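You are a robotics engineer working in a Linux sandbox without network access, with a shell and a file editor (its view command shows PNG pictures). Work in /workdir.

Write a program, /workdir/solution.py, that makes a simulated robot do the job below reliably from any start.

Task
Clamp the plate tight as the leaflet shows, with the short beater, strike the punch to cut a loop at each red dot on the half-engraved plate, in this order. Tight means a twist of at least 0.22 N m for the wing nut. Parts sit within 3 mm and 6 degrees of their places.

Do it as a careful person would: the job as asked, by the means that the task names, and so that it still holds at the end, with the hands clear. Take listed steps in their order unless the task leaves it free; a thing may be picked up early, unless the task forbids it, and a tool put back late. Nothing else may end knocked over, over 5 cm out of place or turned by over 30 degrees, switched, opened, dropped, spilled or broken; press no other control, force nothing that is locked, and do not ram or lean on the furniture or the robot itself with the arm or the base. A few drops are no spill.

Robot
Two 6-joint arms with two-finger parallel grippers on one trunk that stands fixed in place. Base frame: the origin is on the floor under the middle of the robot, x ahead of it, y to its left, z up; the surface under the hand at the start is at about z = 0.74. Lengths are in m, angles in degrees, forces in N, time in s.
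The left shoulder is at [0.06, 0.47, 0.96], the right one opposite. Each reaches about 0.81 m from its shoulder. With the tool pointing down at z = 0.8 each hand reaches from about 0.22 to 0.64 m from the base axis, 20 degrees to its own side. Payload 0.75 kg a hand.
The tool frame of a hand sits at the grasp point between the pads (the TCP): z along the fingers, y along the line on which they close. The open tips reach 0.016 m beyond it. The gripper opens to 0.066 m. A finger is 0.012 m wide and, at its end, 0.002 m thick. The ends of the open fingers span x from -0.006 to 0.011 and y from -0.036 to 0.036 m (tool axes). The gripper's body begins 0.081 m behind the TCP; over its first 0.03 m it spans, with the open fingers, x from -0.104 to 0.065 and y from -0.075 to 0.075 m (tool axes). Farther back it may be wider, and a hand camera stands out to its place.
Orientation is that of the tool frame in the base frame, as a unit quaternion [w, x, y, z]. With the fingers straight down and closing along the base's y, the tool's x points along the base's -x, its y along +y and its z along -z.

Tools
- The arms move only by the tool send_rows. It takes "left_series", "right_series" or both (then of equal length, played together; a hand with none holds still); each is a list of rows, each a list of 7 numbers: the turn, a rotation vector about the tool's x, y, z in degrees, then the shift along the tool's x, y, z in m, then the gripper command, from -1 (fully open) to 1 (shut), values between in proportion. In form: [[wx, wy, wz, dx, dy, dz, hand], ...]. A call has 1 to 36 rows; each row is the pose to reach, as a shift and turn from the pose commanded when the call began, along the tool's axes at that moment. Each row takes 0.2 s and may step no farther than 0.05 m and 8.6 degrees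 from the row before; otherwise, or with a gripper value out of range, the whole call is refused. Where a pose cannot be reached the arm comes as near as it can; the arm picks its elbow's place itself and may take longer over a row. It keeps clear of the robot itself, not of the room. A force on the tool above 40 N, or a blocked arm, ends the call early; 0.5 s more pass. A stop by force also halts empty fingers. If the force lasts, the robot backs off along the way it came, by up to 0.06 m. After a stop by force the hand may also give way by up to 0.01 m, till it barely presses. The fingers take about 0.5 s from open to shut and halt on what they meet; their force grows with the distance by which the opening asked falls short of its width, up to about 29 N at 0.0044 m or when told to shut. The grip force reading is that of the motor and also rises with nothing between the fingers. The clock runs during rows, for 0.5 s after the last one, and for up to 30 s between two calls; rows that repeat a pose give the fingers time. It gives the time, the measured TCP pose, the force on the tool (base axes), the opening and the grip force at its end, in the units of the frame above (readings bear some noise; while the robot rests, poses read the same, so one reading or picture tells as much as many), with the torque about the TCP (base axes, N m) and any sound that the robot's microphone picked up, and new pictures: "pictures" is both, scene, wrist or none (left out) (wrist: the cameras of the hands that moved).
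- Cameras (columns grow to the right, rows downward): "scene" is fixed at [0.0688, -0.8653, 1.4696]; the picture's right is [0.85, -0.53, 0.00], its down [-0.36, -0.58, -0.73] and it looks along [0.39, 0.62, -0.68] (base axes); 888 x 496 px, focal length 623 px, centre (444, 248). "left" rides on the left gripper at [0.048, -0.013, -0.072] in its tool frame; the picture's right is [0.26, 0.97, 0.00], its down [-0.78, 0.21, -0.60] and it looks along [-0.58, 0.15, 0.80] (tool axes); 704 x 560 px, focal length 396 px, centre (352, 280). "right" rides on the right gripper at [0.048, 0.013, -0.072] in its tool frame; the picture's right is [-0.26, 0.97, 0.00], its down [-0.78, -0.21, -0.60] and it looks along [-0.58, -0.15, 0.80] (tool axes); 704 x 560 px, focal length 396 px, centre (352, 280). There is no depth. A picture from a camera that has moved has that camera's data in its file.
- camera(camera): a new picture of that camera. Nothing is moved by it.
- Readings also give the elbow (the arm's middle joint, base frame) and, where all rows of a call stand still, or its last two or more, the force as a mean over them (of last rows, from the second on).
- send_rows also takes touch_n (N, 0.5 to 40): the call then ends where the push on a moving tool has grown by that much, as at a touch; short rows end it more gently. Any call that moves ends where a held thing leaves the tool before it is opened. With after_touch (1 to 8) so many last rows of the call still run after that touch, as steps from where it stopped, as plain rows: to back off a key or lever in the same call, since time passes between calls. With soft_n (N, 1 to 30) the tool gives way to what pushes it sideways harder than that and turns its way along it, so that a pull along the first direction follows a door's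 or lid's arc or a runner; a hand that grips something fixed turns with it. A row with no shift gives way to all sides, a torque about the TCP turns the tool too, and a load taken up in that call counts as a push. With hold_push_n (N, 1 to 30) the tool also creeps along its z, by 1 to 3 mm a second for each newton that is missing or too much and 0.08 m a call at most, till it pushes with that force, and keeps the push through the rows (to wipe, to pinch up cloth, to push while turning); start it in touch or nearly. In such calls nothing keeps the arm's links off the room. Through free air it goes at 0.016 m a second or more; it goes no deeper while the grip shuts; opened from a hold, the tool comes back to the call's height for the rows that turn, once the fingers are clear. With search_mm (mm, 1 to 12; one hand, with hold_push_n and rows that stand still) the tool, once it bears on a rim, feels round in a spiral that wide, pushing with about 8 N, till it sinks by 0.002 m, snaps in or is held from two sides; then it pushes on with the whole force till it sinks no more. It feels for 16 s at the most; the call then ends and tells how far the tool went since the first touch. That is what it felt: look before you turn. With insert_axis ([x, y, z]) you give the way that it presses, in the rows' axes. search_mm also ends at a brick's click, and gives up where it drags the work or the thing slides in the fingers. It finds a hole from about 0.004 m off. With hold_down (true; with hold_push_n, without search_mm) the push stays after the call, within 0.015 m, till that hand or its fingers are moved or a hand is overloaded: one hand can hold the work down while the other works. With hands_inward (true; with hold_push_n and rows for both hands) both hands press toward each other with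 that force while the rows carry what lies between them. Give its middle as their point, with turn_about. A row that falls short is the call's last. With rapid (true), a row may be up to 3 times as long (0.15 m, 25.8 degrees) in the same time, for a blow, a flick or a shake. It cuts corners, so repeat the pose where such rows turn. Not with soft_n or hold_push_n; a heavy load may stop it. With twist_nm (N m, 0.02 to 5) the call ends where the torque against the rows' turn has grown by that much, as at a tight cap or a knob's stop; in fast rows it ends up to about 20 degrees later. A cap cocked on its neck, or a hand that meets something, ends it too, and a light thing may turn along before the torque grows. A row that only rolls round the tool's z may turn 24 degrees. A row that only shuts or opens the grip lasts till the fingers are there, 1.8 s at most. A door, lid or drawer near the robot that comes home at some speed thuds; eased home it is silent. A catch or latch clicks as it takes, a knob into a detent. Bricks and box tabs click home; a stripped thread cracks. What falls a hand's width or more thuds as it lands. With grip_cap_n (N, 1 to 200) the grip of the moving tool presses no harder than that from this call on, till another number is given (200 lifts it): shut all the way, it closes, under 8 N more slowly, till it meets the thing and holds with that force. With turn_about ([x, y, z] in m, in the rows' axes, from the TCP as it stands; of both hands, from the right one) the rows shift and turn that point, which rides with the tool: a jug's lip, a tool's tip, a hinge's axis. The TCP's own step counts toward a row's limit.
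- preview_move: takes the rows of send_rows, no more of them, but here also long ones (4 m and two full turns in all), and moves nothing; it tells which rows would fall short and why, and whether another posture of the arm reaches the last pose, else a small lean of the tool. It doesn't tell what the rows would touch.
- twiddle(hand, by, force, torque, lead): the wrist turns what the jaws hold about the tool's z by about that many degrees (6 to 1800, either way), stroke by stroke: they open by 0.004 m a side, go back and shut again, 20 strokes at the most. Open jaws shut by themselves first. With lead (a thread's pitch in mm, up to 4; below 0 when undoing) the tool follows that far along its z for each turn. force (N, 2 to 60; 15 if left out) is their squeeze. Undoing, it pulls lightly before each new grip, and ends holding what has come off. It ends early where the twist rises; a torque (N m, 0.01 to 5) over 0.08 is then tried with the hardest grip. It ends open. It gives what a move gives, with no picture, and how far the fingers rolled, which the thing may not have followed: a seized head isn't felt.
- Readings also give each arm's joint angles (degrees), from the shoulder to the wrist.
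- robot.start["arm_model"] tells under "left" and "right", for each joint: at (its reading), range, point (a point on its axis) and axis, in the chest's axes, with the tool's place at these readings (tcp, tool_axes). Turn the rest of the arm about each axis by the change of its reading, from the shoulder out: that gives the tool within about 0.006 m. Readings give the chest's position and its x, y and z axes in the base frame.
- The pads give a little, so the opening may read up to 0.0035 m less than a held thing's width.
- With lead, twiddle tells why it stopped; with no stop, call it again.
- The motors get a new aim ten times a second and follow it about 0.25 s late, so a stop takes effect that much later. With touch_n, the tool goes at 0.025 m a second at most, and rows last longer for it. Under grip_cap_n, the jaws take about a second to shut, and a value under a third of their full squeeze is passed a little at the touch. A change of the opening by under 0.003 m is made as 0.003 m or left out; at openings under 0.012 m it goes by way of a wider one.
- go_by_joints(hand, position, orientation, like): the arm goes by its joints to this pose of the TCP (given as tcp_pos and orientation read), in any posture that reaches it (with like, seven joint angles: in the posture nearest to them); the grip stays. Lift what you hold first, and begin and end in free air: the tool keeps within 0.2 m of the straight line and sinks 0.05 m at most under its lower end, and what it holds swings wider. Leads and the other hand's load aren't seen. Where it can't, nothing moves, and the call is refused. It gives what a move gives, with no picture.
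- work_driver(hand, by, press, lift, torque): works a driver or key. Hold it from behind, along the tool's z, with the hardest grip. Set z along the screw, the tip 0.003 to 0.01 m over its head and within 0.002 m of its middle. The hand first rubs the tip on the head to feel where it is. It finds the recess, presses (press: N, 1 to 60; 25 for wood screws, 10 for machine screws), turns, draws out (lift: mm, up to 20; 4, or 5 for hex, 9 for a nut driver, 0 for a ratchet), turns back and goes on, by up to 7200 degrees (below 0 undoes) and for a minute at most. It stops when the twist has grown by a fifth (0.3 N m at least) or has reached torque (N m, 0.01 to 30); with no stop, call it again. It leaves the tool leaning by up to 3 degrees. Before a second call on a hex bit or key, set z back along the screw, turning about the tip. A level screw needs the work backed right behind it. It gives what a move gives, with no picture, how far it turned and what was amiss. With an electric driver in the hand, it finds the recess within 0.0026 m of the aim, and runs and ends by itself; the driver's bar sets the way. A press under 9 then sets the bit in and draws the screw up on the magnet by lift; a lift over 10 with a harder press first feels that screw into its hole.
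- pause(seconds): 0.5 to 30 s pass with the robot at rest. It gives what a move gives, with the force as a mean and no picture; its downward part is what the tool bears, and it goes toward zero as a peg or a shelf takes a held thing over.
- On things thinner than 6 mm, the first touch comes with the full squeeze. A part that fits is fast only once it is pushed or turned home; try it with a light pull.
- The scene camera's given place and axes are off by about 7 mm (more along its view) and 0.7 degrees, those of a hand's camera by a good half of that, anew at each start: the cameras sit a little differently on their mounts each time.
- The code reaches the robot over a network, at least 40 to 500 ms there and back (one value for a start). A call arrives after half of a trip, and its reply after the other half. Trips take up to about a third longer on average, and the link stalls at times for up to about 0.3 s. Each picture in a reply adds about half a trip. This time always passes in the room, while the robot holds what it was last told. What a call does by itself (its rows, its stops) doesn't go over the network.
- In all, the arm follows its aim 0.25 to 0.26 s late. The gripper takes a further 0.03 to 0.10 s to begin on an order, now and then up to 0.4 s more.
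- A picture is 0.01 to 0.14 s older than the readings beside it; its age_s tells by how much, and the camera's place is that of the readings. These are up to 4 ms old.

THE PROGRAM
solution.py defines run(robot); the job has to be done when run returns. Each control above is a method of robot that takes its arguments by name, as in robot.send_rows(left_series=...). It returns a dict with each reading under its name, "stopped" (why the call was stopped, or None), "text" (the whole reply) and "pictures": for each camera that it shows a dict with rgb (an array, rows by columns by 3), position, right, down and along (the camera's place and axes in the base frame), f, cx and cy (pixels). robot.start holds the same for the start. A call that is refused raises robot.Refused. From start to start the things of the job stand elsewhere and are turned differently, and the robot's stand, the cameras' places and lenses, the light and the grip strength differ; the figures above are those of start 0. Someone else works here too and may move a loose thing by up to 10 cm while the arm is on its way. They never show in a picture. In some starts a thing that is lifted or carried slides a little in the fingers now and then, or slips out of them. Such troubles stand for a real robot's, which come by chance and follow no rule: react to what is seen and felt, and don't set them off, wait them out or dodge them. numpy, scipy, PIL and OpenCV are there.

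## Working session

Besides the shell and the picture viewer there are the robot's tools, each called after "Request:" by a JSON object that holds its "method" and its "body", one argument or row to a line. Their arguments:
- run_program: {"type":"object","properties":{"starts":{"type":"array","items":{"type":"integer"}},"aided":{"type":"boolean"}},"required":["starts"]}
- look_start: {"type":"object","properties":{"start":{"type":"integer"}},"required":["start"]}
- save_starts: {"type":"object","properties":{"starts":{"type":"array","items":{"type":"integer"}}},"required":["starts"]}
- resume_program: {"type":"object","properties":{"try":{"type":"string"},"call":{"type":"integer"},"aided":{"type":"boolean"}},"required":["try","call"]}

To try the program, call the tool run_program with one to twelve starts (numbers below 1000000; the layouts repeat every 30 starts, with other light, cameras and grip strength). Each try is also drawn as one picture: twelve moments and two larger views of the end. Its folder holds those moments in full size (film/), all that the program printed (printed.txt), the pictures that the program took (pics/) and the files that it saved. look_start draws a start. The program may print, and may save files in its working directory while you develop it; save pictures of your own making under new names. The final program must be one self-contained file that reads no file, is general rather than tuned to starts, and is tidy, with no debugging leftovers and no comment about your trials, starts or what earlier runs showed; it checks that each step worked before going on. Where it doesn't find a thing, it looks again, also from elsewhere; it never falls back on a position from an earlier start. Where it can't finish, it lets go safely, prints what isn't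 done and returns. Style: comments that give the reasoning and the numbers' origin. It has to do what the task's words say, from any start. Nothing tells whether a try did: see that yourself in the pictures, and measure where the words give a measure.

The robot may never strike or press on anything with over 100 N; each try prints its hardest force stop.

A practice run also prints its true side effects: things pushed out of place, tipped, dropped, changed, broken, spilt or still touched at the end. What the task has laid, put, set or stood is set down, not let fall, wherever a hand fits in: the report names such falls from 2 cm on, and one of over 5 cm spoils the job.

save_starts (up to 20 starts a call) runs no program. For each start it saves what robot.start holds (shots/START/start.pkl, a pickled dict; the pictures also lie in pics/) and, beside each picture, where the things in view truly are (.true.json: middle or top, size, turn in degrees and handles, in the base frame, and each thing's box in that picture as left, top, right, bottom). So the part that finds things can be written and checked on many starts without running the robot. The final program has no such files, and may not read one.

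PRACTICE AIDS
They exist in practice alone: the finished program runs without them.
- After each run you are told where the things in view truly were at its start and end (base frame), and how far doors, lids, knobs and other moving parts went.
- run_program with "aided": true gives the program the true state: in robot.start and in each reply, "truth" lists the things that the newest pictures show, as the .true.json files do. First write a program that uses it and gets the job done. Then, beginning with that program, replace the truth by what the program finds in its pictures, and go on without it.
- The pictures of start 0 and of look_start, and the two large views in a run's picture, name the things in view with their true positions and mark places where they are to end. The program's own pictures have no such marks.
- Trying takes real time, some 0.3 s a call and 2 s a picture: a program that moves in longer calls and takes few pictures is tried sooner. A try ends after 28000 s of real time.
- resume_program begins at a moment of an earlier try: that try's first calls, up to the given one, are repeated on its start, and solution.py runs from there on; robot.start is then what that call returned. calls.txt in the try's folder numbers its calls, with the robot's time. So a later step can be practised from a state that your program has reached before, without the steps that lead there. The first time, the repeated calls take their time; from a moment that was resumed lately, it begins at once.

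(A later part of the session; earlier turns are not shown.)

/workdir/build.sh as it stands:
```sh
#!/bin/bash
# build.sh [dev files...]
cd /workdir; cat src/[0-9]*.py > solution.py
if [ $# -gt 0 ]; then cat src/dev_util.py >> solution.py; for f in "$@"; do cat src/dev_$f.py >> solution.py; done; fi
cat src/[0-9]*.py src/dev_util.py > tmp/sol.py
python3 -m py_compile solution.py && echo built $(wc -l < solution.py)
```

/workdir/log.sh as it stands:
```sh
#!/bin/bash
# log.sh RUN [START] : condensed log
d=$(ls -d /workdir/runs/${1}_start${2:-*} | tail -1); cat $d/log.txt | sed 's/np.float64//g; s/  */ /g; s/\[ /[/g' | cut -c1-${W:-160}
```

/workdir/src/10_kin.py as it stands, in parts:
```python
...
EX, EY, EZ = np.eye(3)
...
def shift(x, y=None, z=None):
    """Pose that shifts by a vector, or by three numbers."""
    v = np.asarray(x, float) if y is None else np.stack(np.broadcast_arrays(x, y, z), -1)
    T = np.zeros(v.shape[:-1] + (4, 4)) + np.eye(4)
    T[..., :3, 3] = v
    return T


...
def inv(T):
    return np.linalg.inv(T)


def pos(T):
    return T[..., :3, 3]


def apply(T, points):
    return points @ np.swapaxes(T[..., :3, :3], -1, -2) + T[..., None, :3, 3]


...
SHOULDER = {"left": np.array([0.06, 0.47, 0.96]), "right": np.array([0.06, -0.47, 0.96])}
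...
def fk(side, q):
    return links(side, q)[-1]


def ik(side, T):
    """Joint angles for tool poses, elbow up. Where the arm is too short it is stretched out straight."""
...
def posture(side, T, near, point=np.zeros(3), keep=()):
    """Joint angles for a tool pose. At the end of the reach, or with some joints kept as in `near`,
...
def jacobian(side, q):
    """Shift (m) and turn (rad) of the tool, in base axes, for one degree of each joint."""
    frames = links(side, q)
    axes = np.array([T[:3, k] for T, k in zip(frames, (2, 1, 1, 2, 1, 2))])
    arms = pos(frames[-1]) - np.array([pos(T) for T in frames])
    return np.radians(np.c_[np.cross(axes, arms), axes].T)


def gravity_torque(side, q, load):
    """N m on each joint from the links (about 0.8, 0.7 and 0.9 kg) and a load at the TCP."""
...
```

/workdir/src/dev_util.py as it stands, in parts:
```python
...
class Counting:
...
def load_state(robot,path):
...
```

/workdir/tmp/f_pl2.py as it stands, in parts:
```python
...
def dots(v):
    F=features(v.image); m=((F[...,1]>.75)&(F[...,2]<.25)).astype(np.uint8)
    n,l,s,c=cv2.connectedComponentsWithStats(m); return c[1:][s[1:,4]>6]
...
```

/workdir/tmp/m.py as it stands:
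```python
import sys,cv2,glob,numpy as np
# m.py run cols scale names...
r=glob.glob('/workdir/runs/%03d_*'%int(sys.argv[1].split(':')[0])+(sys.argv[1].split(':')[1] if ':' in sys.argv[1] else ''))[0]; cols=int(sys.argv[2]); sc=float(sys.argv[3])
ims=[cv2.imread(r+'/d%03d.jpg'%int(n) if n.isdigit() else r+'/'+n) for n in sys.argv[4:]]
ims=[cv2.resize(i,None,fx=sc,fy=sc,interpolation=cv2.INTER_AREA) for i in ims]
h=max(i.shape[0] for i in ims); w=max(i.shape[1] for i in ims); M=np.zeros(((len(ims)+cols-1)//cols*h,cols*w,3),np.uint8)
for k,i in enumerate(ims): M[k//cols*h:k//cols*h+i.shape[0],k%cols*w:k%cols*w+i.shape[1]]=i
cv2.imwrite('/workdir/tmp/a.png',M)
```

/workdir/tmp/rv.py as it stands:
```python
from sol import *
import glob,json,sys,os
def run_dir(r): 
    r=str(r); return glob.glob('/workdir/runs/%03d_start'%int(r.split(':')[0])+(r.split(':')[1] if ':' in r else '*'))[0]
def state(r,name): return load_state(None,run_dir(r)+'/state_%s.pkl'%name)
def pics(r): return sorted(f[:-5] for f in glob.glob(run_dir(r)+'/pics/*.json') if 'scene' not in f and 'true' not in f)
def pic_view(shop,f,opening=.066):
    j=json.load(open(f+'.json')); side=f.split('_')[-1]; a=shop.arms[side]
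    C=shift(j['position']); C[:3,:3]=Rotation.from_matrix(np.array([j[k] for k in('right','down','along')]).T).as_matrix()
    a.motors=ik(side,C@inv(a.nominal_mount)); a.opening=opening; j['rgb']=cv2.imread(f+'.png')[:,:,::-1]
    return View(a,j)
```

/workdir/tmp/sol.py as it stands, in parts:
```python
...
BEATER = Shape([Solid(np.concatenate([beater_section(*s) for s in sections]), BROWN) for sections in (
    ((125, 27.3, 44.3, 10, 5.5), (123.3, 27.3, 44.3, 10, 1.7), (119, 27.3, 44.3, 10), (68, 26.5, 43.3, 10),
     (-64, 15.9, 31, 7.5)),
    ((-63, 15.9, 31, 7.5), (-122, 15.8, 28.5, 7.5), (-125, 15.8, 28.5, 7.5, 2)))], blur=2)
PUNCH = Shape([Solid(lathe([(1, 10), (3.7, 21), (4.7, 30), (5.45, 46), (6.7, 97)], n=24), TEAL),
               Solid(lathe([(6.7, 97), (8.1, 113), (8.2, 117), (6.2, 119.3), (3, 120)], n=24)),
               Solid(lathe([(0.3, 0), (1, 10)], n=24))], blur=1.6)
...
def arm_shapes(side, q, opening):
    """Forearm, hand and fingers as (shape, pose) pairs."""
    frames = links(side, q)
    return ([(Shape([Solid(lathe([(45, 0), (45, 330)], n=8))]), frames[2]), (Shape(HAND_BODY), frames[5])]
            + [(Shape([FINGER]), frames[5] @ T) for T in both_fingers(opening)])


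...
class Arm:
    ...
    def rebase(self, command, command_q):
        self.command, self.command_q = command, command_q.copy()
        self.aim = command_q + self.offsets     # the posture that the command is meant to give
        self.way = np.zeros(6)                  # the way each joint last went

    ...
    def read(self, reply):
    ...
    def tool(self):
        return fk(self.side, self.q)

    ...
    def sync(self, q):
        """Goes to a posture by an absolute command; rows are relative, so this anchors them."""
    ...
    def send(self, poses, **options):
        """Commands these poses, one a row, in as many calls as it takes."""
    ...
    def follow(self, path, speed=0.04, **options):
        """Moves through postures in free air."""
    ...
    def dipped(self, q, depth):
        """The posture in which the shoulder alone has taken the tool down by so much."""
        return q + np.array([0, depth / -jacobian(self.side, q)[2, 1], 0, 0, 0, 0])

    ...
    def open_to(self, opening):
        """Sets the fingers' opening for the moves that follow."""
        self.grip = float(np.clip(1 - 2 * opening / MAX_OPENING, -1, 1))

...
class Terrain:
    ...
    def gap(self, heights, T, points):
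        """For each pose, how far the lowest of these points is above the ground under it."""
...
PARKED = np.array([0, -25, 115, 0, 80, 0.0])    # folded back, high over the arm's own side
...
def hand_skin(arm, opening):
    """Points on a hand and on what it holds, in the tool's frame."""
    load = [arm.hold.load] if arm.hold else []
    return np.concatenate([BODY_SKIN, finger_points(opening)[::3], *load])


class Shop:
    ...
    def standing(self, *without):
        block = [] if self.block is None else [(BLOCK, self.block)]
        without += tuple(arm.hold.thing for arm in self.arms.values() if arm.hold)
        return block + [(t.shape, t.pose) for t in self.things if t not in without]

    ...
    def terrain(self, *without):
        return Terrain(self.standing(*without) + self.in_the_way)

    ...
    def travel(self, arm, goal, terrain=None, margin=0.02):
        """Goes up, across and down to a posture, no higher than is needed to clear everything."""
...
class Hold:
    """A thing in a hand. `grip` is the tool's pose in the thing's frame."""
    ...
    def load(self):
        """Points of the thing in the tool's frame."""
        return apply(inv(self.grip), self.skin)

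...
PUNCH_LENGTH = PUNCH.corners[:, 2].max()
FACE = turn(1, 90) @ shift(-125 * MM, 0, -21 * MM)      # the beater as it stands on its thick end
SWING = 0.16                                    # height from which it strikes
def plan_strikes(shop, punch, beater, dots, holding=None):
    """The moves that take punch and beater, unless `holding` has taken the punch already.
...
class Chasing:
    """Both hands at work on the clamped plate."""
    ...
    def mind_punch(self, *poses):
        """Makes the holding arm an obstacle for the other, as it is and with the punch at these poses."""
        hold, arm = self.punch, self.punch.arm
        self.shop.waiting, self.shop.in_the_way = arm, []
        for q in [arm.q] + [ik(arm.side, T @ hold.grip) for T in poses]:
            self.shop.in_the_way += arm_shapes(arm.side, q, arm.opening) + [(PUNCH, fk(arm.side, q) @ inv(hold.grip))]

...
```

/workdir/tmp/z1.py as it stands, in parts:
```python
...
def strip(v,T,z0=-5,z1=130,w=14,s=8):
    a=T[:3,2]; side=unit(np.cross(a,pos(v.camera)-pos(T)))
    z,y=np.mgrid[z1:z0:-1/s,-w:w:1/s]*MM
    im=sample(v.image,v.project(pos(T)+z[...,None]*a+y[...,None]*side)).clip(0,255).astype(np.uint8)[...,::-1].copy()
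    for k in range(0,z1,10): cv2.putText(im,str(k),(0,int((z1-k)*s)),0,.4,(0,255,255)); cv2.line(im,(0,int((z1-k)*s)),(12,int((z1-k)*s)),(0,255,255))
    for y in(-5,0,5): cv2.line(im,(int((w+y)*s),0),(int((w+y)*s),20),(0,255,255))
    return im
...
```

View /workdir/tmp/a.png

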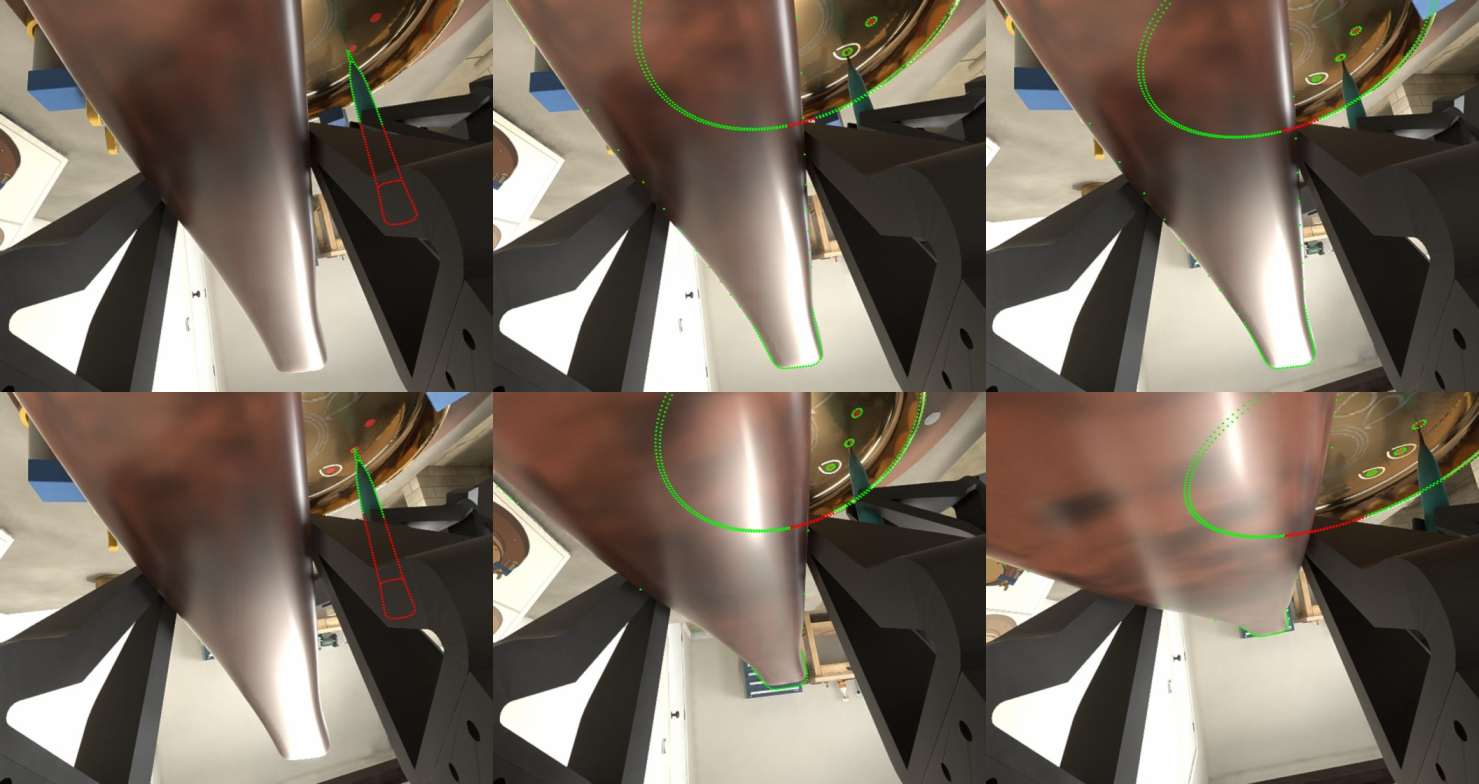

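```bash
cd /workdir; cat > tmp/f1.py <<'E'
from rv import *
shop=state('44:97','tight')
ch=Chasing(shop)
h,s=plan_strikes(shop,*ch.tools,ch.dots)
print(h.side,h.cost,s.side,s.cost)
L,R=shop.arms['left'],shop.arms['right']
k=1
qL=ik('left',shift(ch.dots[k])@h.end@h.grip); print('qL',qL)
L.motors=qL-L.offsets; L.opening=.01; L.hold=Hold(shop,L,ch.tools[0],h.kind,h.grip); ch.holding=h; ch.striking=s
R.opening=.047; R.hold=Hold(shop,R,ch.tools[1],s.kind,s.grip)
R.motors=np.array([29.31,56.77,40.55,42.54,80.93,-90.9])-R.offsets
ch.mind_punch()
head=shift(ch.dots[k]+PUNCH_LENGTH*EZ)@s.end@FACE
touch=posture('right',head@s.grip,R.q); top=R.dipped(touch,-SWING); print('touch',touch,'top',top)
got=[]
R.follow=lambda path,speed=0,**k: got.append(path)
shop.travel(R,top)
ter=shop.terrain(); skin=hand_skin(R,.047)
P=[R.q]+got[0]
for a,b in zip(P,P[1:]):
    n=int(np.ceil(max(np.linalg.norm(pos(fk('right',a))-pos(fk('right',b)))/.03,abs(a-b).max()/12)))
    for i in range(1,n+1):
        q=a+(b-a)*i/n; T=fk('right',q); B=T@inv(s.grip)
        print(q, 'tcp',pos(T)*1e3,'face',pos(B@inv(FACE))*1e3,'gap',ter.gap(ter.wide,T[None],skin)*1e3, 'ik',abs(ik('right',T)-q).max().round(2))
print('left tool',pos(L.tool),L.tool[:3,2])
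E
cd tmp; python3 f1.py
```

```text
left 1.0960854445815549 right 0.07095832627549416
qL [ -70.3    44.03   93.78  105.58   55.13 -137.7 ]
touch [  35.37   30.25   93.08  106.2    67.01 -126.64] top [  35.37   13.48   93.08  106.2    67.01 -126.64]
[ 29.86  52.83  45.33  48.33  79.66 -94.15] tcp [497.59 -49.3  916.61] face [ 531.16 -115.07  832.65] gap [33.31] ik 0.0
[ 30.41  48.9   50.1   54.12  78.4  -97.4 ] tcp [482.67 -37.84 945.7 ] face [516.27 -94.36 855.25] gap [33.47] ik 0.0
[  30.96   44.96   54.88   59.9    77.13 -100.65] tcp [467.89 -28.54 974.97] face [501.08 -75.56 879.1 ] gap [60.62] ik 0.0
[  31.51   41.03   59.65   65.69   75.87 -103.9 ] tcp [ 453.41  -21.45 1004.12] face [485.86 -58.89 903.88] gap [96.1] ik 0.0
[  32.07   37.09   64.43   71.48   74.6  -107.15] tcp [ 439.36  -16.59 1032.85] face [470.86 -44.54 929.26] gap [103.67] ik 0.0
[  32.62   33.16   69.2    77.27   73.34 -110.4 ] tcp [ 425.86  -13.99 1060.83] face [456.31 -32.65 954.87] gap [85.01] ik 0.0
[  33.17   29.22   73.98   83.05   72.07 -113.65] tcp [ 413.02  -13.61 1087.78] face [442.38 -23.34 980.32] gap [64.12] ik 0.0
[  33.72   25.29   78.75   88.84   70.8  -116.9 ] tcp [ 400.9   -15.44 1113.38] face [ 429.22  -16.68 1005.21] gap [86.28] ik 0.0
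[  34.27   21.35   83.53   94.63   69.54 -120.15] tcp [ 389.57  -19.42 1137.35] face [ 416.96  -12.73 1029.15] gap [110.93] ik 0.0
[  34.82   17.41   88.3   100.42   68.27 -123.39] tcp [ 379.06  -25.48 1159.42] face [ 405.67  -11.48 1051.72] gap [136.49] ik 0.0
[  35.37   13.48   93.08  106.2    67.01 -126.64] tcp [ 369.37  -33.54 1179.33] face [ 395.37  -12.91 1072.55] gap [159.76] ik 0.0
left tool [ 0.4  -0.01  0.86] [ 0.93 -0.25 -0.28]
```

```bash
cd /workdir; for s in 98 113 100; do echo == $s; W=170 ./log.sh 044 $s | tail -9; done; cat > tmp/f2.py <<'E'
from rv import *
for r in ('44:98','44:113','44:100'):
    shop=state(r,'last')
    for s,a in shop.arms.items(): print(r,s,a.q,pos(a.tool),a.force,a.opening,a.command_q)
E
cd tmp; python3 f2.py; ls ../runs/044_start98/film; python3 m.py 44:98 2 0.8 film/$(ls ../runs/044_start98/film | tail -2 | head -1) film/$(ls ../runs/044_start98/film | tail -1)
```

```text
== 98
[1010 1878s] lower 0.3872 0.3734
[1011 1879s] watch m0.93/68 m0.55/91 [-0. -0.99 -0.12] [10.68 -0.13 1.17 0.88 -0.95 0.17] #99
[1011 1879s] tip m0.85/41 [0.95 0.3 0. ] 1.437 [-0.07 0.27 0.34] [-1. 1.9 6.8] [0. 0. 0.] [-43.4 23.6 80.6] y-100.0 t1 #100
[1012 1881s] TROUBLE stopped in row 6 (right hand): the force on the tool passed its limit at 40 N (the readings are from after the stop); the commanded pose is now the m
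[1016 1887s] GIVE UP stopped in row 4 (right hand): the force on the tool passed its limit at 40 N (the readings are from after the stop); the commanded pose is now the m
[1016 1887s] STATE last at call 1016
[1021 1903s] held beater m0.96/68 #101
[1029 1913s] line_up 7 5.021
[1032 1916s] down 2.782
== 113
[1369 2181s] aside -0.1081 [30.11 60.12 34.91 44.09 68.8 -81.56]
[1371 2188s] punch m0.69/119 [-0.07 0.79 -0.62 0.96 -1.81 0.69] #109
[1376 2194s] line_up 4 0.521
[1380 2199s] lower -0.4026 -1.205
[1381 2200s] watch m0.87/55 m0.65/129 [-0.11 0.36 -0.32] [8.8 -0.29 1.1 -0.52 -2.12 0.89] #110
[1381 2200s] tip m0.77/43 [0.47 0.66 0. ] 1.492 [0.76 0.24 -1.24] [-2.7 4.7 3.4] [0. 0. 0.] [-43.9 22.5 80.5] y-58.0 t2 #111
[1382 2202s] TROUBLE stopped in row 5 (right hand): the force on the tool passed its limit at 40 N (the readings are from after the stop); the commanded pose is now the m
[1386 2208s] GIVE UP stopped in row 4 (right hand): the force on the tool passed its limit at 40 N (the readings are from after the stop); the commanded pose is now the m
[1386 2208s] STATE last at call 1386
== 100
[1072 1901s] watch m0.79/58 m0.69/72 [-0.11 1.96 0.82] [2.87 0.79 -1.32 -0.52 -6.11 0.13] #116
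[1072 1901s] tip m0.69/35 [-0.62 2.03 0. ] 0.9302 [0.76 1.58 -0.2 ] [0.3 0.6 5.9] [3.5 1.48 -2.33] [-46.5 -21.4 80.8] y-150.0 t5 #117
[1077 1907s] line_up 3 0.6457
[1083 1914s] lower 0.1713 0.1808
[1085 1917s] watch m0.78/59 m0.70/70 [-0.16 1.6 0.78] [2.69 0.6 -2.11 -0.5 -5.73 0.02] #118
[1085 1917s] tip m0.57/35 [0.87 0.33 0. ] 1.274 [0.89 0.05 0.07] [-1.3 7.1 5.1] [4.88 1.03 -2.53] [-44.5 -23.5 80.8] y-149.0 t5 #119
[1086 1919s] TROUBLE stopped in row 4 (right hand): the force on the tool passed its limit at 40 N (the readings are from after the stop); the commanded pose is now the m
[1090 1925s] GIVE UP stopped in row 5 (right hand): the force on the tool passed its limit at 40 N (the readings are from after the stop); the commanded pose is now the m
[1090 1925s] STATE last at call 1090
44:98 left [ -62.57   42.7    97.35  105.96   57.89 -138.44] [0.46 0.06 0.86] [ 0.2 -0.8 -0.8] 0.0103 [ -62.19   43.58   98.39  106.7    57.54 -136.86]
44:98 right [ 35.83  50.24  47.38  32.06  66.83 -56.74] [ 0.51 -0.03  0.9 ] [-8.7 -6.7 -5.4] 0.0466 [ 37.12  50.17  47.43  29.34  65.41 -57.77]
44:113 left [ -61.37   40.12  100.12  107.36   52.2  -140.59] [0.45 0.06 0.86] [ 0.6 -1.5 -0.5] 0.0099 [ -61.65   40.9   100.37  107.41   50.58 -139.01]
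44:113 right [ 31.23  60.66  38.15  47.57  73.48 -80.6 ] [ 0.52 -0.03  0.87] [-15.2  -8.8  -3.2] 0.0461 [ 30.99  60.6   38.34  47.95  72.76 -81.1 ]
44:100 left [ -69.96   48.16   83.18   95.98   52.61 -126.8 ] [ 0.41 -0.03  0.85] [ 0.7 -2.2  0.2] 0.01 [ -70.33   50.08   83.18   97.14   53.54 -127.22]
44:100 right [ 31.09  61.8   23.    33.15  93.25 -75.35] [ 0.51 -0.07  0.91] [-12.4  -5.6  -5.8] 0.0464 [ 31.36  62.12  22.74  32.02  94.33 -79.76]
00_0s.png
01_45s.png
02_127s.png
03_193s.png
04_298s.png
05_419s.png
06_686s.png
07_945s.png
08_1178s.png
09_1386s.png
10_1705s.png
11_1923s.png
```

View /workdir/tmp/a.png

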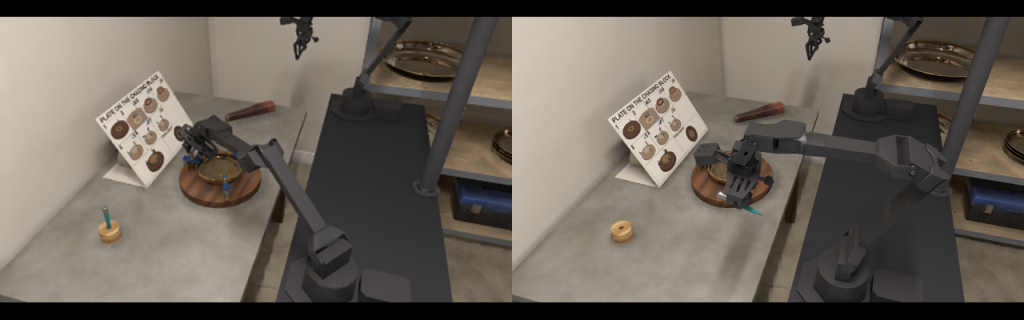

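```bash
cd /workdir; cat > src/dev_t.py <<'E'

def run(robot):
    shop=Shop(Counting(robot)); R=shop.arms['right']
    for a in shop.arms.values(): a.sync(PARKED)
    top=np.array([35.37,13.48,93.08,106.2,67.01,-126.64])
    for post in ([32.71,47.64,55.53,39.36,66.82,-82.],[29.31,56.77,40.55,42.54,80.93,-90.9],[36,51,45,25,64,-54],[30.11,60.12,34.91,44.09,68.8,-81.56],[31.09,61.8,23.,33.15,93.25,-75.35]):
        post=np.array(post,float)-[0,4,0,0,0,0]
        for speed in (.03,.015):
            try:
                R.follow([top],.03); R.follow([post],.03); f0=R.force
                R.follow([top],speed)
                print('ok',post,speed,f0,R.force)
            except Failed as e:
                print('STOP',post,speed,e,R.q,R.force, R.reply['text'][:600] if speed==.03 else '')
                R.sync(top)
E
./build.sh t
```

```text
built 2590
```

Request:
{"method": "run_program", "body": {
  "starts": [97],
  "aided": true
}}

```text
start 97: the program ran to its end; ended at 89 s after 32 calls; force stops 0; side effects: none; picture: runs/045_start97/film.png
truly, at the start (base frame, m): round anvil middle [0.391, 0.434, 0.749], turned 107.0 degrees; leather ring middle [0.577, 0.203, 0.749], turned -108.0 degrees; half-engraved plate middle [0.371, 0.258, 0.754], turned 8.0 degrees; heel post middle [0.466, -0.279, 0.76], turned 128.0 degrees; clamp strap middle [0.317, -0.392, 0.746], turned 57.0 degrees; heel post middle [0.592, -0.341, 0.76], turned -7.0 degrees; clamp strap middle [0.572, -0.262, 0.746], turned 7.0 degrees; heel post middle [0.646, -0.051, 0.76], turned -128.0 degrees; clamp strap middle [0.281, -0.123, 0.746], turned -76.0 degrees; wing nut middle [0.564, -0.193, 0.747], turned -30.0 degrees; wing nut middle [0.382,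 -0.321, 0.747], turned 49.0 degrees; wing nut middle [0.439, -0.39, 0.747], turned -125.0 degrees; short beater middle [0.577, -0.505, 0.762], turned 165.0 degrees
truly, at the end (base frame, m): round anvil middle [0.391, 0.434, 0.749], turned 107.0 degrees; leather ring middle [0.577, 0.203, 0.749], turned -108.0 degrees; half-engraved plate middle [0.371, 0.258, 0.754], turned 8.0 degrees; heel post middle [0.466, -0.279, 0.76], turned 128.0 degrees; clamp strap middle [0.317, -0.392, 0.746], turned 57.0 degrees; heel post middle [0.592, -0.341, 0.76], turned -7.0 degrees; clamp strap middle [0.572, -0.262, 0.746], turned 7.0 degrees; heel post middle [0.646, -0.051, 0.76], turned -128.0 degrees; clamp strap middle [0.281, -0.123, 0.746], turned -76.0 degrees; wing nut middle [0.564, -0.193, 0.747], turned -30.0 degrees; wing nut middle [0.382, -0.321, 0.747], turned 49.0 degrees; wing nut middle [0.439, -0.39, 0.747], turned -125.0 degrees; short beater middle [0.577, -0.505, 0.762], turned 165.0 degrees; teal punch middle [0.647, 0.407, 0.806], turned -55.0 degrees; punch stand middle [0.646, 0.409, 0.761], turned -55.0 degrees
ok [ 32.71  43.64  55.53  39.36  66.82 -82.  ] 0.03 [-11.   -6.7   0. ] [7.6 5.7 0.4]
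ok [ 32.71  43.64  55.53  39.36  66.82 -82.  ] 0.015 [-11.2  -8.2  -1.5] [8.3 5.1 0.7]
ok [ 29.31  52.77  40.55  42.54  80.93 -90.9 ] 0.03 [-14.9  -8.6  -1.4] [8.7 5.3 0.2]
ok [ 29.31  52.77  40.55  42.54  80.93 -90.9 ] 0.015 [-15.   -7.5  -1.5] [8.8 5.1 0. ]
ok [ 36.  47.  45.  25.  64. -54.] 0.03 [-13.4  -9.8  -2.2] [7.5 6.  0.5]
ok [ 36.  47.  45.  25.  64. -54.] 0.015 [-13.2  -8.6  -1.3] [8.3 5.3 0.4]
ok [ 30.11  56.12  34.91  44.09  68.8  -81.56] 0.03 [-15.5  -9.   -2.1] [9.2 5.2 0.6]
ok [ 30.11  56.12  34.91  44.09  68.8  -81.56] 0.015 [-14.2  -8.3  -0.5] [7.7 6.1 0.7]
ok [ 31.09  57.8   23.    33.15  93.25 -75.35] 0.03 [-12.9  -7.4  -2.3] [7.7 4.9 1.1]
ok [ 31.09  57.8   23.    33.15  93.25 -75.35] 0.015 [-12.2  -7.2  -1.9] [8.6 5.  0.4]
```

```bash
cd /workdir; cat > tmp/f3.py <<'E'
from rv import *
def plot(items,name):
    im=np.full((900,1500,3),255,np.uint8)
    def top(P): return np.c_[380-P[:,1]*1000, 850-P[:,0]*1000]
    def side(P): return np.c_[1130-P[:,1]*1000, 850-(P[:,2]-.7)*1000]
    for shape,T,c in items:
        for s in shape.solids:
            P=apply(T,s.corners)
            for f in (top,side): cv2.polylines(im,[cv2.convexHull(f(P).astype(np.int32))],True,c,1)
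    cv2.imwrite(name,im)
if __name__=='__main__':
    shop=state('44:98','last'); L,R=shop.arms['left'],shop.arms['right']
    items=[(s,T,(120,120,120)) for s,T in shop.standing()]
    items+=[(s,T,(255,0,0)) for s,T in arm_shapes('left',L.q,.01)]+[(PUNCH,L.hold.pose,(0,150,0))]
    items+=[(s,T,(0,0,255)) for s,T in arm_shapes('right',R.q,.047)]+[(BEATER,R.hold.pose,(0,100,200))]
    plot(items,'a.png'); print(R.tool,R.hold.grip,R.hold.pose)
E
cd tmp; python3 f3.py
```

```text
[[-0.12 -0.99 -0.05  0.51]
 [-0.82  0.07  0.56 -0.03]
 [-0.55  0.11 -0.82  0.9 ]
 [ 0.    0.    0.    1.  ]] [[ 1.   -0.   -0.02  0.  ]
 [-0.   -1.   -0.02  0.  ]
 [-0.02  0.02 -1.    0.02]
 [ 0.    0.    0.    1.  ]] [[-0.12  0.99  0.04  0.51]
 [-0.83 -0.08 -0.55 -0.01]
 [-0.54 -0.1   0.84  0.88]
 [ 0.    0.    0.    1.  ]]
```

View /workdir/tmp/a.png

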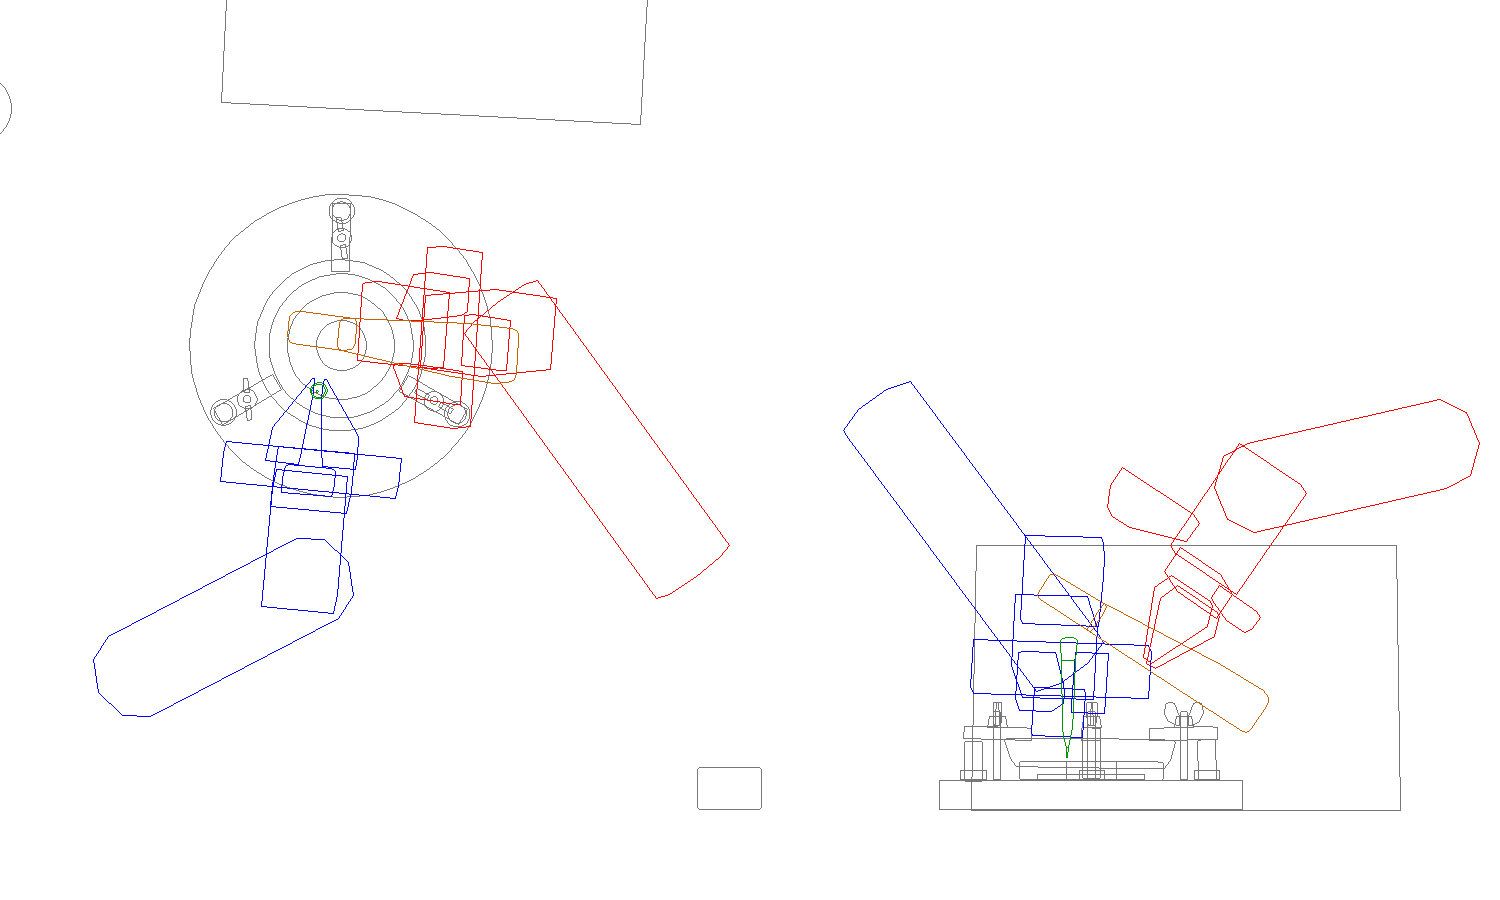

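```bash
cd /workdir; cat > src/dev_t.py <<'E'

def run(robot):
    shop=load_state(Counting(robot),'/workdir/runs/044_start98/state_last.pkl'); L,R=shop.arms['left'],shop.arms['right']
    R.read(robot.start); R.rebase(R.reported,R.motors); R.open_to(0)
    print(R.q,R.force)
    R.sync(R.q); print(R.q,R.force)
    ch=Chasing(shop); h,s=plan_strikes(shop,*ch.tools,ch.dots); ch.holding,ch.striking=h,s
    ch.mind_punch()
    head=shift(ch.dots[0]+PUNCH_LENGTH*EZ)@s.end@FACE
    touch=posture('right',head@R.hold.grip,R.q); top=R.dipped(touch,-SWING); print('touch',touch,'top',top)
    got=[]; f=R.follow
    R.follow=lambda path,speed=0,**k: got.append(path)
    shop.travel(R,top); R.follow=f
    print(np.array(got[0]))
    P=[R.q]+got[0]; n=0
    try:
      for a,b in zip(P,P[1:]):
        m=int(np.ceil(max(np.linalg.norm(pos(fk('right',a))-pos(fk('right',b)))/.02,abs(a-b).max()/8)))
        for i in range(1,m+1):
            q=a+(b-a)*i/m
            if abs(q-R.q).max()<.5: continue
            R.follow([q],.02,pictures='both' if n<8 else 'none'); n+=1
            print(n,R.q-q,pos(R.tool),R.force,R.reply['right_ft_torque'],R.reply['left_ft_force'])
    except Failed as e: print(e,R.q,R.force,R.reply['text'])
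E
./build.sh t
```

```text
built 2599
```

Request:
{"method": "resume_program", "body": {
  "try": "runs/044_start98",
  "call": 1011,
  "aided": true
}}

```text
start 98: the program ran to its end; ended at 1887 s after 4 calls; force stops 1, the hardest at 40 N; side effects: chase punch is still touched; picture: runs/046_start98/film.png
truly, at the start (base frame, m): round anvil middle [0.535, 0.466, 0.749], turned 71.0 degrees; leather ring middle [0.573, 0.285, 0.749], turned -89.0 degrees; half-engraved plate middle [0.365, 0.32, 0.754], turned 20.0 degrees; heel post middle [0.439, -0.238, 0.76], turned -141.0 degrees; clamp strap middle [0.512, -0.205, 0.746], turned 96.0 degrees; heel post middle [0.556, -0.138, 0.76], turned 20.0 degrees; clamp strap middle [0.651, -0.105, 0.746], turned 11.0 degrees; heel post middle [0.404, -0.302, 0.76], turned -26.0 degrees; clamp strap middle [0.596, -0.268, 0.746], turned -91.0 degrees; wing nut middle [0.334, -0.197, 0.747], turned 66.0 degrees; wing nut middle [0.343, -0.086, 0.747], turned -81.0 degrees; wing nut middle [0.659, -0.258, 0.747], turned -88.0 degrees; short beater middle [0.533, -0.459, 0.762], turned -138.0 degrees
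truly, at the end (base frame, m): leather ring middle [0.506, 0.039, 0.779], turned -115.0 degrees; half-engraved plate middle [0.506, 0.04, 0.796], turned -91.0 degrees; heel post middle [0.64, 0.04, 0.79], turned 135.0 degrees; clamp strap middle [0.451, 0.133, 0.816], turned -59.0 degrees; clamp strap middle [0.612, 0.041, 0.816], turned -2.0 degrees; heel post middle [0.437, 0.157, 0.79], turned -60.0 degrees; clamp strap middle [0.452, -0.053, 0.816], turned -119.0 degrees; wing nut middle [0.613, 0.04, 0.835], turned 9.0 degrees; wing nut middle [0.451, 0.133, 0.835], turned 6.0 degrees; wing nut middle [0.451, -0.053, 0.835], turned 60.0 degrees; short beater middle [0.499, 0.007, 0.889], turned -93.0 degrees; teal punch middle [0.461, 0.063, 0.851], turned -100.0 degrees; leaflet middle [0.832, -0.054, 0.873], turned -93.0 degrees
[ 36.    50.32  44.72  24.64  63.5  -54.05] [-5.6 -6.1 -3.5]
[ 36.03  51.21  44.97  24.42  63.54 -54.07] [ 0.8  0.3 -1.9]
touch [  39.6    41.61   70.69  107.94   55.09 -118.15] top [  39.6    27.43   70.69  107.94   55.09 -118.15]
[[  36.03   51.21   44.97   24.42   63.54  -54.07]
 [  39.6    27.43   70.69  107.94   55.09 -118.15]]
1 [ 0.11  1.57  0.67 -0.89 -0.6  -0.28] [ 0.52 -0.02  0.89] [18.9 14.7 -7.4] [-0.16, 0.12, 0.07] [-1.0, 0.1, 7.3]
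2 [ 0.11  3.03  0.3  -1.26  0.26  0.22] [ 0.51 -0.01  0.89] [ 15.5  11.6 -10.1] [0.05, -0.17, -0.09] [-1.6, 1.5, 7.2]
stopped in row 4 (right hand): the force on the tool passed its limit at 40 N (the readings are from after the stop); the commanded pose is now the measured one [ 36.85  51.23  50.86  38.81  61.33 -66.35] [-5.4 -4.  -4.3] time_s: 1887.0
left_tcp_pos: [0.4554, 0.0623, 0.8586]
left_orientation: [0.61, 0.065, 0.789, -0.006]
left_ft_force: [0.4, -1.0, 0.7]
left_ft_torque: [0.0, 0.14, -0.06]
left_gripper_width: 0.0103
left_grasp_force: 32.7
left_joint angles: [62.5, 42.8, 0.0, 97.2, -106.2, 57.9, 136.2]
left_elbow: [0.1741, 0.25, 1.14]
right_tcp_pos: [0.495, 0.0013, 0.8813]
right_orientation: [-0.217, 0.68, -0.657, -0.242]
right_ft_force: [-5.4, -4.0, -4.3]
right_ft_torque: [0.13, -0.13, -0.13]
right_gripper_width: 0.0466
right_grasp_force: 33.5
right_joint angles: [38.2, 51.2, 0.0, 50.9, 36.1, 59.9, -67.4]
right_elbow: [0.273, -0.302, 1.102]
right joints allow a turn about the tool's z of: [240.0, -100.0]
chest position: [-0.0001, 0.0001, 0.9599]
chest axes: [[1.0, 0.0, 0.0], [0.0, 1.0, 0.0], [0.0, 0.0, 1.0]]
stops so far: 1, the hardest at 40 N
stopped in row 4 (right hand): the force on the tool passed its limit at 40 N (the readings are from after the stop); the commanded pose is now the measured one
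```

```bash
cd /workdir; ls runs/046_start98/pics | tail; python3 tmp/m.py 46:98 2 0.9 $(cd runs/046_start98; ls pics/*png | tail -4)
```

```text
1074_scene.json
1074_scene.png
1075_right.json
1075_right.png
1075_scene.json
1075_scene.png
1076_right.json
1076_right.png
1076_scene.json
1076_scene.png
```

View /workdir/tmp/a.png

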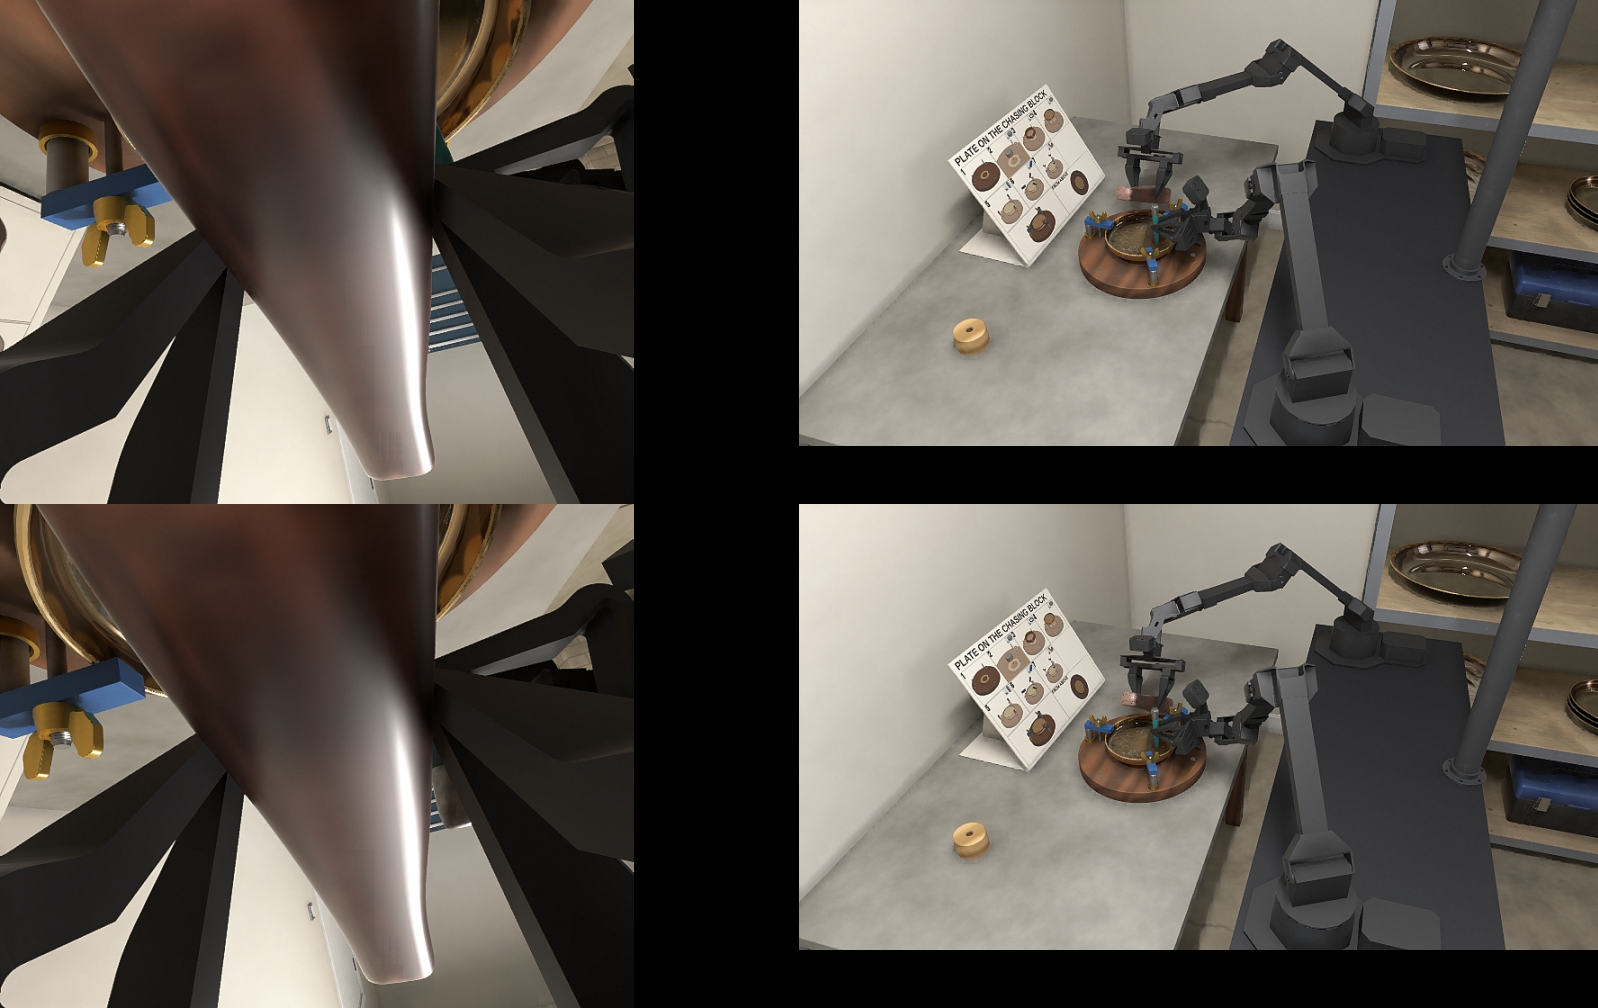

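```bash
cd /workdir; cat > tmp/f4.py <<'E'
from rv import *
import re
for s in (94,97,98,100,107,113):
    L=open(run_dir('44:%d'%s)+'/log.txt').read().split('\n')
    for i,l in enumerate(L):
        if '] aside' in l:
            q=np.array([float(x) for x in l.split('[')[2].strip(' ]').split()])
            nxt=[m for m in L[i+1:] if 'TROUBLE' in m or '] blow' in m or 'GIVE' in m][:1]
            print(s,q,gravity_torque('right',q,.3)[1:3],gravity_torque('right',q,0)[1].round(2),np.linalg.norm((pos(fk('right',q))-SHOULDER['right'])[:2]).round(3),nxt[0][12:40] if nxt else '')
for q in ([30,69,20,0,30,0],[30,60,20,0,14,0]): print(gravity_torque('right',np.array(q,float),.08)[1:3],np.linalg.norm((pos(fk('right',np.array(q,float)))-SHOULDER['right'])[:2]))
E
cd tmp; python3 f4.py; cd ..; python3 - <<'E'
import pickle
d=pickle.load(open('shots/0/start.pkl','rb')); print(d['arm_model']['right'])
E
```

```text
94 [ 24.31  23.34  97.72  44.56  45.59 -84.43] [8.71 4.47] 7.25 0.508 GIVE UP the punch does not c
97 [ 32.71  47.64  55.53  39.36  66.82 -82.  ] [11.27  4.88] 9.51 0.609 blow 0 0.058 2.889 114.7 [-4
97 [ 29.31  56.77  40.55  42.54  80.93 -90.9 ] [11.68  4.76] 9.94 0.609 TROUBLE stopped in row 5 (ri
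97 [ 32.54  46.47  52.2   32.49  73.59 -80.27] [11.18  4.86] 9.45 0.596 blow 1 0.058 17.22 136.9 [-4
97 [ 28.9   56.93  45.45  43.81  73.49 -90.44] [11.71  4.77] 9.93 0.617 TROUBLE stopped in row 5 (ri
97 [ 28.04  52.45  56.35  48.22  66.72 -93.79] [11.39  4.69] 9.64 0.609 blow 2 0.058 0.4444 88 [-42.
98 [ 35.96  50.78  44.74  25.29  63.71 -53.7 ] [11.76  5.16] 9.87 0.646  TROUBLE stopped in row 6 (r
100 [ 35.02  29.97  89.71  41.7   35.59 -67.51] [9.65 4.73] 8.0 0.566 blow 0 0.058 12.56 127.3 [-4
100 [ 32.32  41.56  66.78  34.81  58.98 -76.31] [10.77  4.82] 9.06 0.59  blow 1 0.058 9.556 118.8 [-
100 [ 33.45  49.15  48.83  26.01  72.44 -72.58] [11.4  4.9] 9.63 0.605  TROUBLE stopped in row 5 (r
100 [ 33.42  61.82  26.78  28.46  87.05 -81.69] [11.95  4.81] 10.17 0.614  TROUBLE stopped in row 4 (r
107 [ 22.85  20.1  106.7   51.31  38.13 -87.82] [8.17 4.29] 6.77 0.489 blow 0 0.058 10.22 104.6 [-3
107 [ 21.32  43.3   62.62  37.12  75.74 -97.57] [10.65  4.56] 9.05 0.555 blow 1 0.058 17 114.2 [-42.9
107 [ 23.3   35.75  73.49  28.79  66.98 -87.45] [10.05  4.58] 8.49 0.535 blow 2 0.058 14.44 103.9 [-3
113 [ 30.11  60.12  34.91  44.09  68.8  -81.56] [12.16  5.09] 10.25 0.662  TROUBLE stopped in row 5 (r
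[11.53  4.82] 0.7762931893193799
[11.31  4.87] 0.7845377570909589
{'at': [17.45, -1.23, 0.0, 79.94, -0.06, 101.87, 17.33], 'range': [[-175.0, 175.0], [-104.0, 70.0], [0.0, 0.0], [2.0, 178.0], [-175.0, 175.0], [-105.0, 126.0], [-175.0, 175.0]], 'point': [[0.06, -0.47, -0.048], [0.06, -0.47, 0.0], [0.06, -0.47, 0.0], [0.1107, -0.4541, 0.3012], [0.2978, -0.3953, 0.3404], [0.3913, -0.3659, 0.3599], [0.3903, -0.3663, 0.2552]], 'axis': [[0.0, 0.0, 1.0], [-0.2998, 0.954, 0.0], [0.0, 0.0, 0.0], [-0.2998, 0.954, 0.0], [0.9355, 0.294, 0.1958], [-0.2996, 0.9541, -0.0011], [-0.0094, -0.0041, -0.9999]], 'slides': [False, False, False, False, False, False, False], 'tcp': [0.3895, -0.3667, 0.1602], 'tool_axes': [[-1.0, -0.001, 0.0086], [-0.0011, 1.0, -0.0041], [-0.0086, -0.0041, -1.0]]}
```

```bash
cd /workdir; cat > src/dev_t.py <<'E'

def run(robot):
    shop=load_state(Counting(robot),'/workdir/runs/044_start98/state_last.pkl'); L,R=shop.arms['left'],shop.arms['right']
    R.read(robot.start); R.rebase(R.reported,R.motors); R.open_to(0)
    def tau(): 
        J=jacobian('right',R.q)*57.3; return -(J.T@np.r_[R.force,R.reply['right_ft_torque']])[1:3]
    def cmd(q,n=2):
        R.send([fk('right',q)]*n); R.command_q=q
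    base=R.motors.copy()
    for dq3 in (0,8,20):
        q=base+[0,-dq3/2,dq3,0,0,0]*np.ones(6)
        if dq3:
            for k in range(1,5): cmd(R.command_q+(q-R.command_q)*.5*np.array([1,0,1,1,1,1]),1)
        q[1]=R.motors[1]
        R.sync(q+R.offsets); print('sync',R.q,gravity_torque('right',R.q,.3)[1],tau())
        try:
            for d in (1,2,3,4,5,6,7,8,9,10):
                cmd(q-[0,d,0,0,0,0]); print(d,'moved %.2f'%(q[1]-R.motors[1]),R.force,tau())
        except Failed as e: print('stop',R.q); R.command_q=R.motors.copy()
E
./build.sh t
```

```text
built 2594
```

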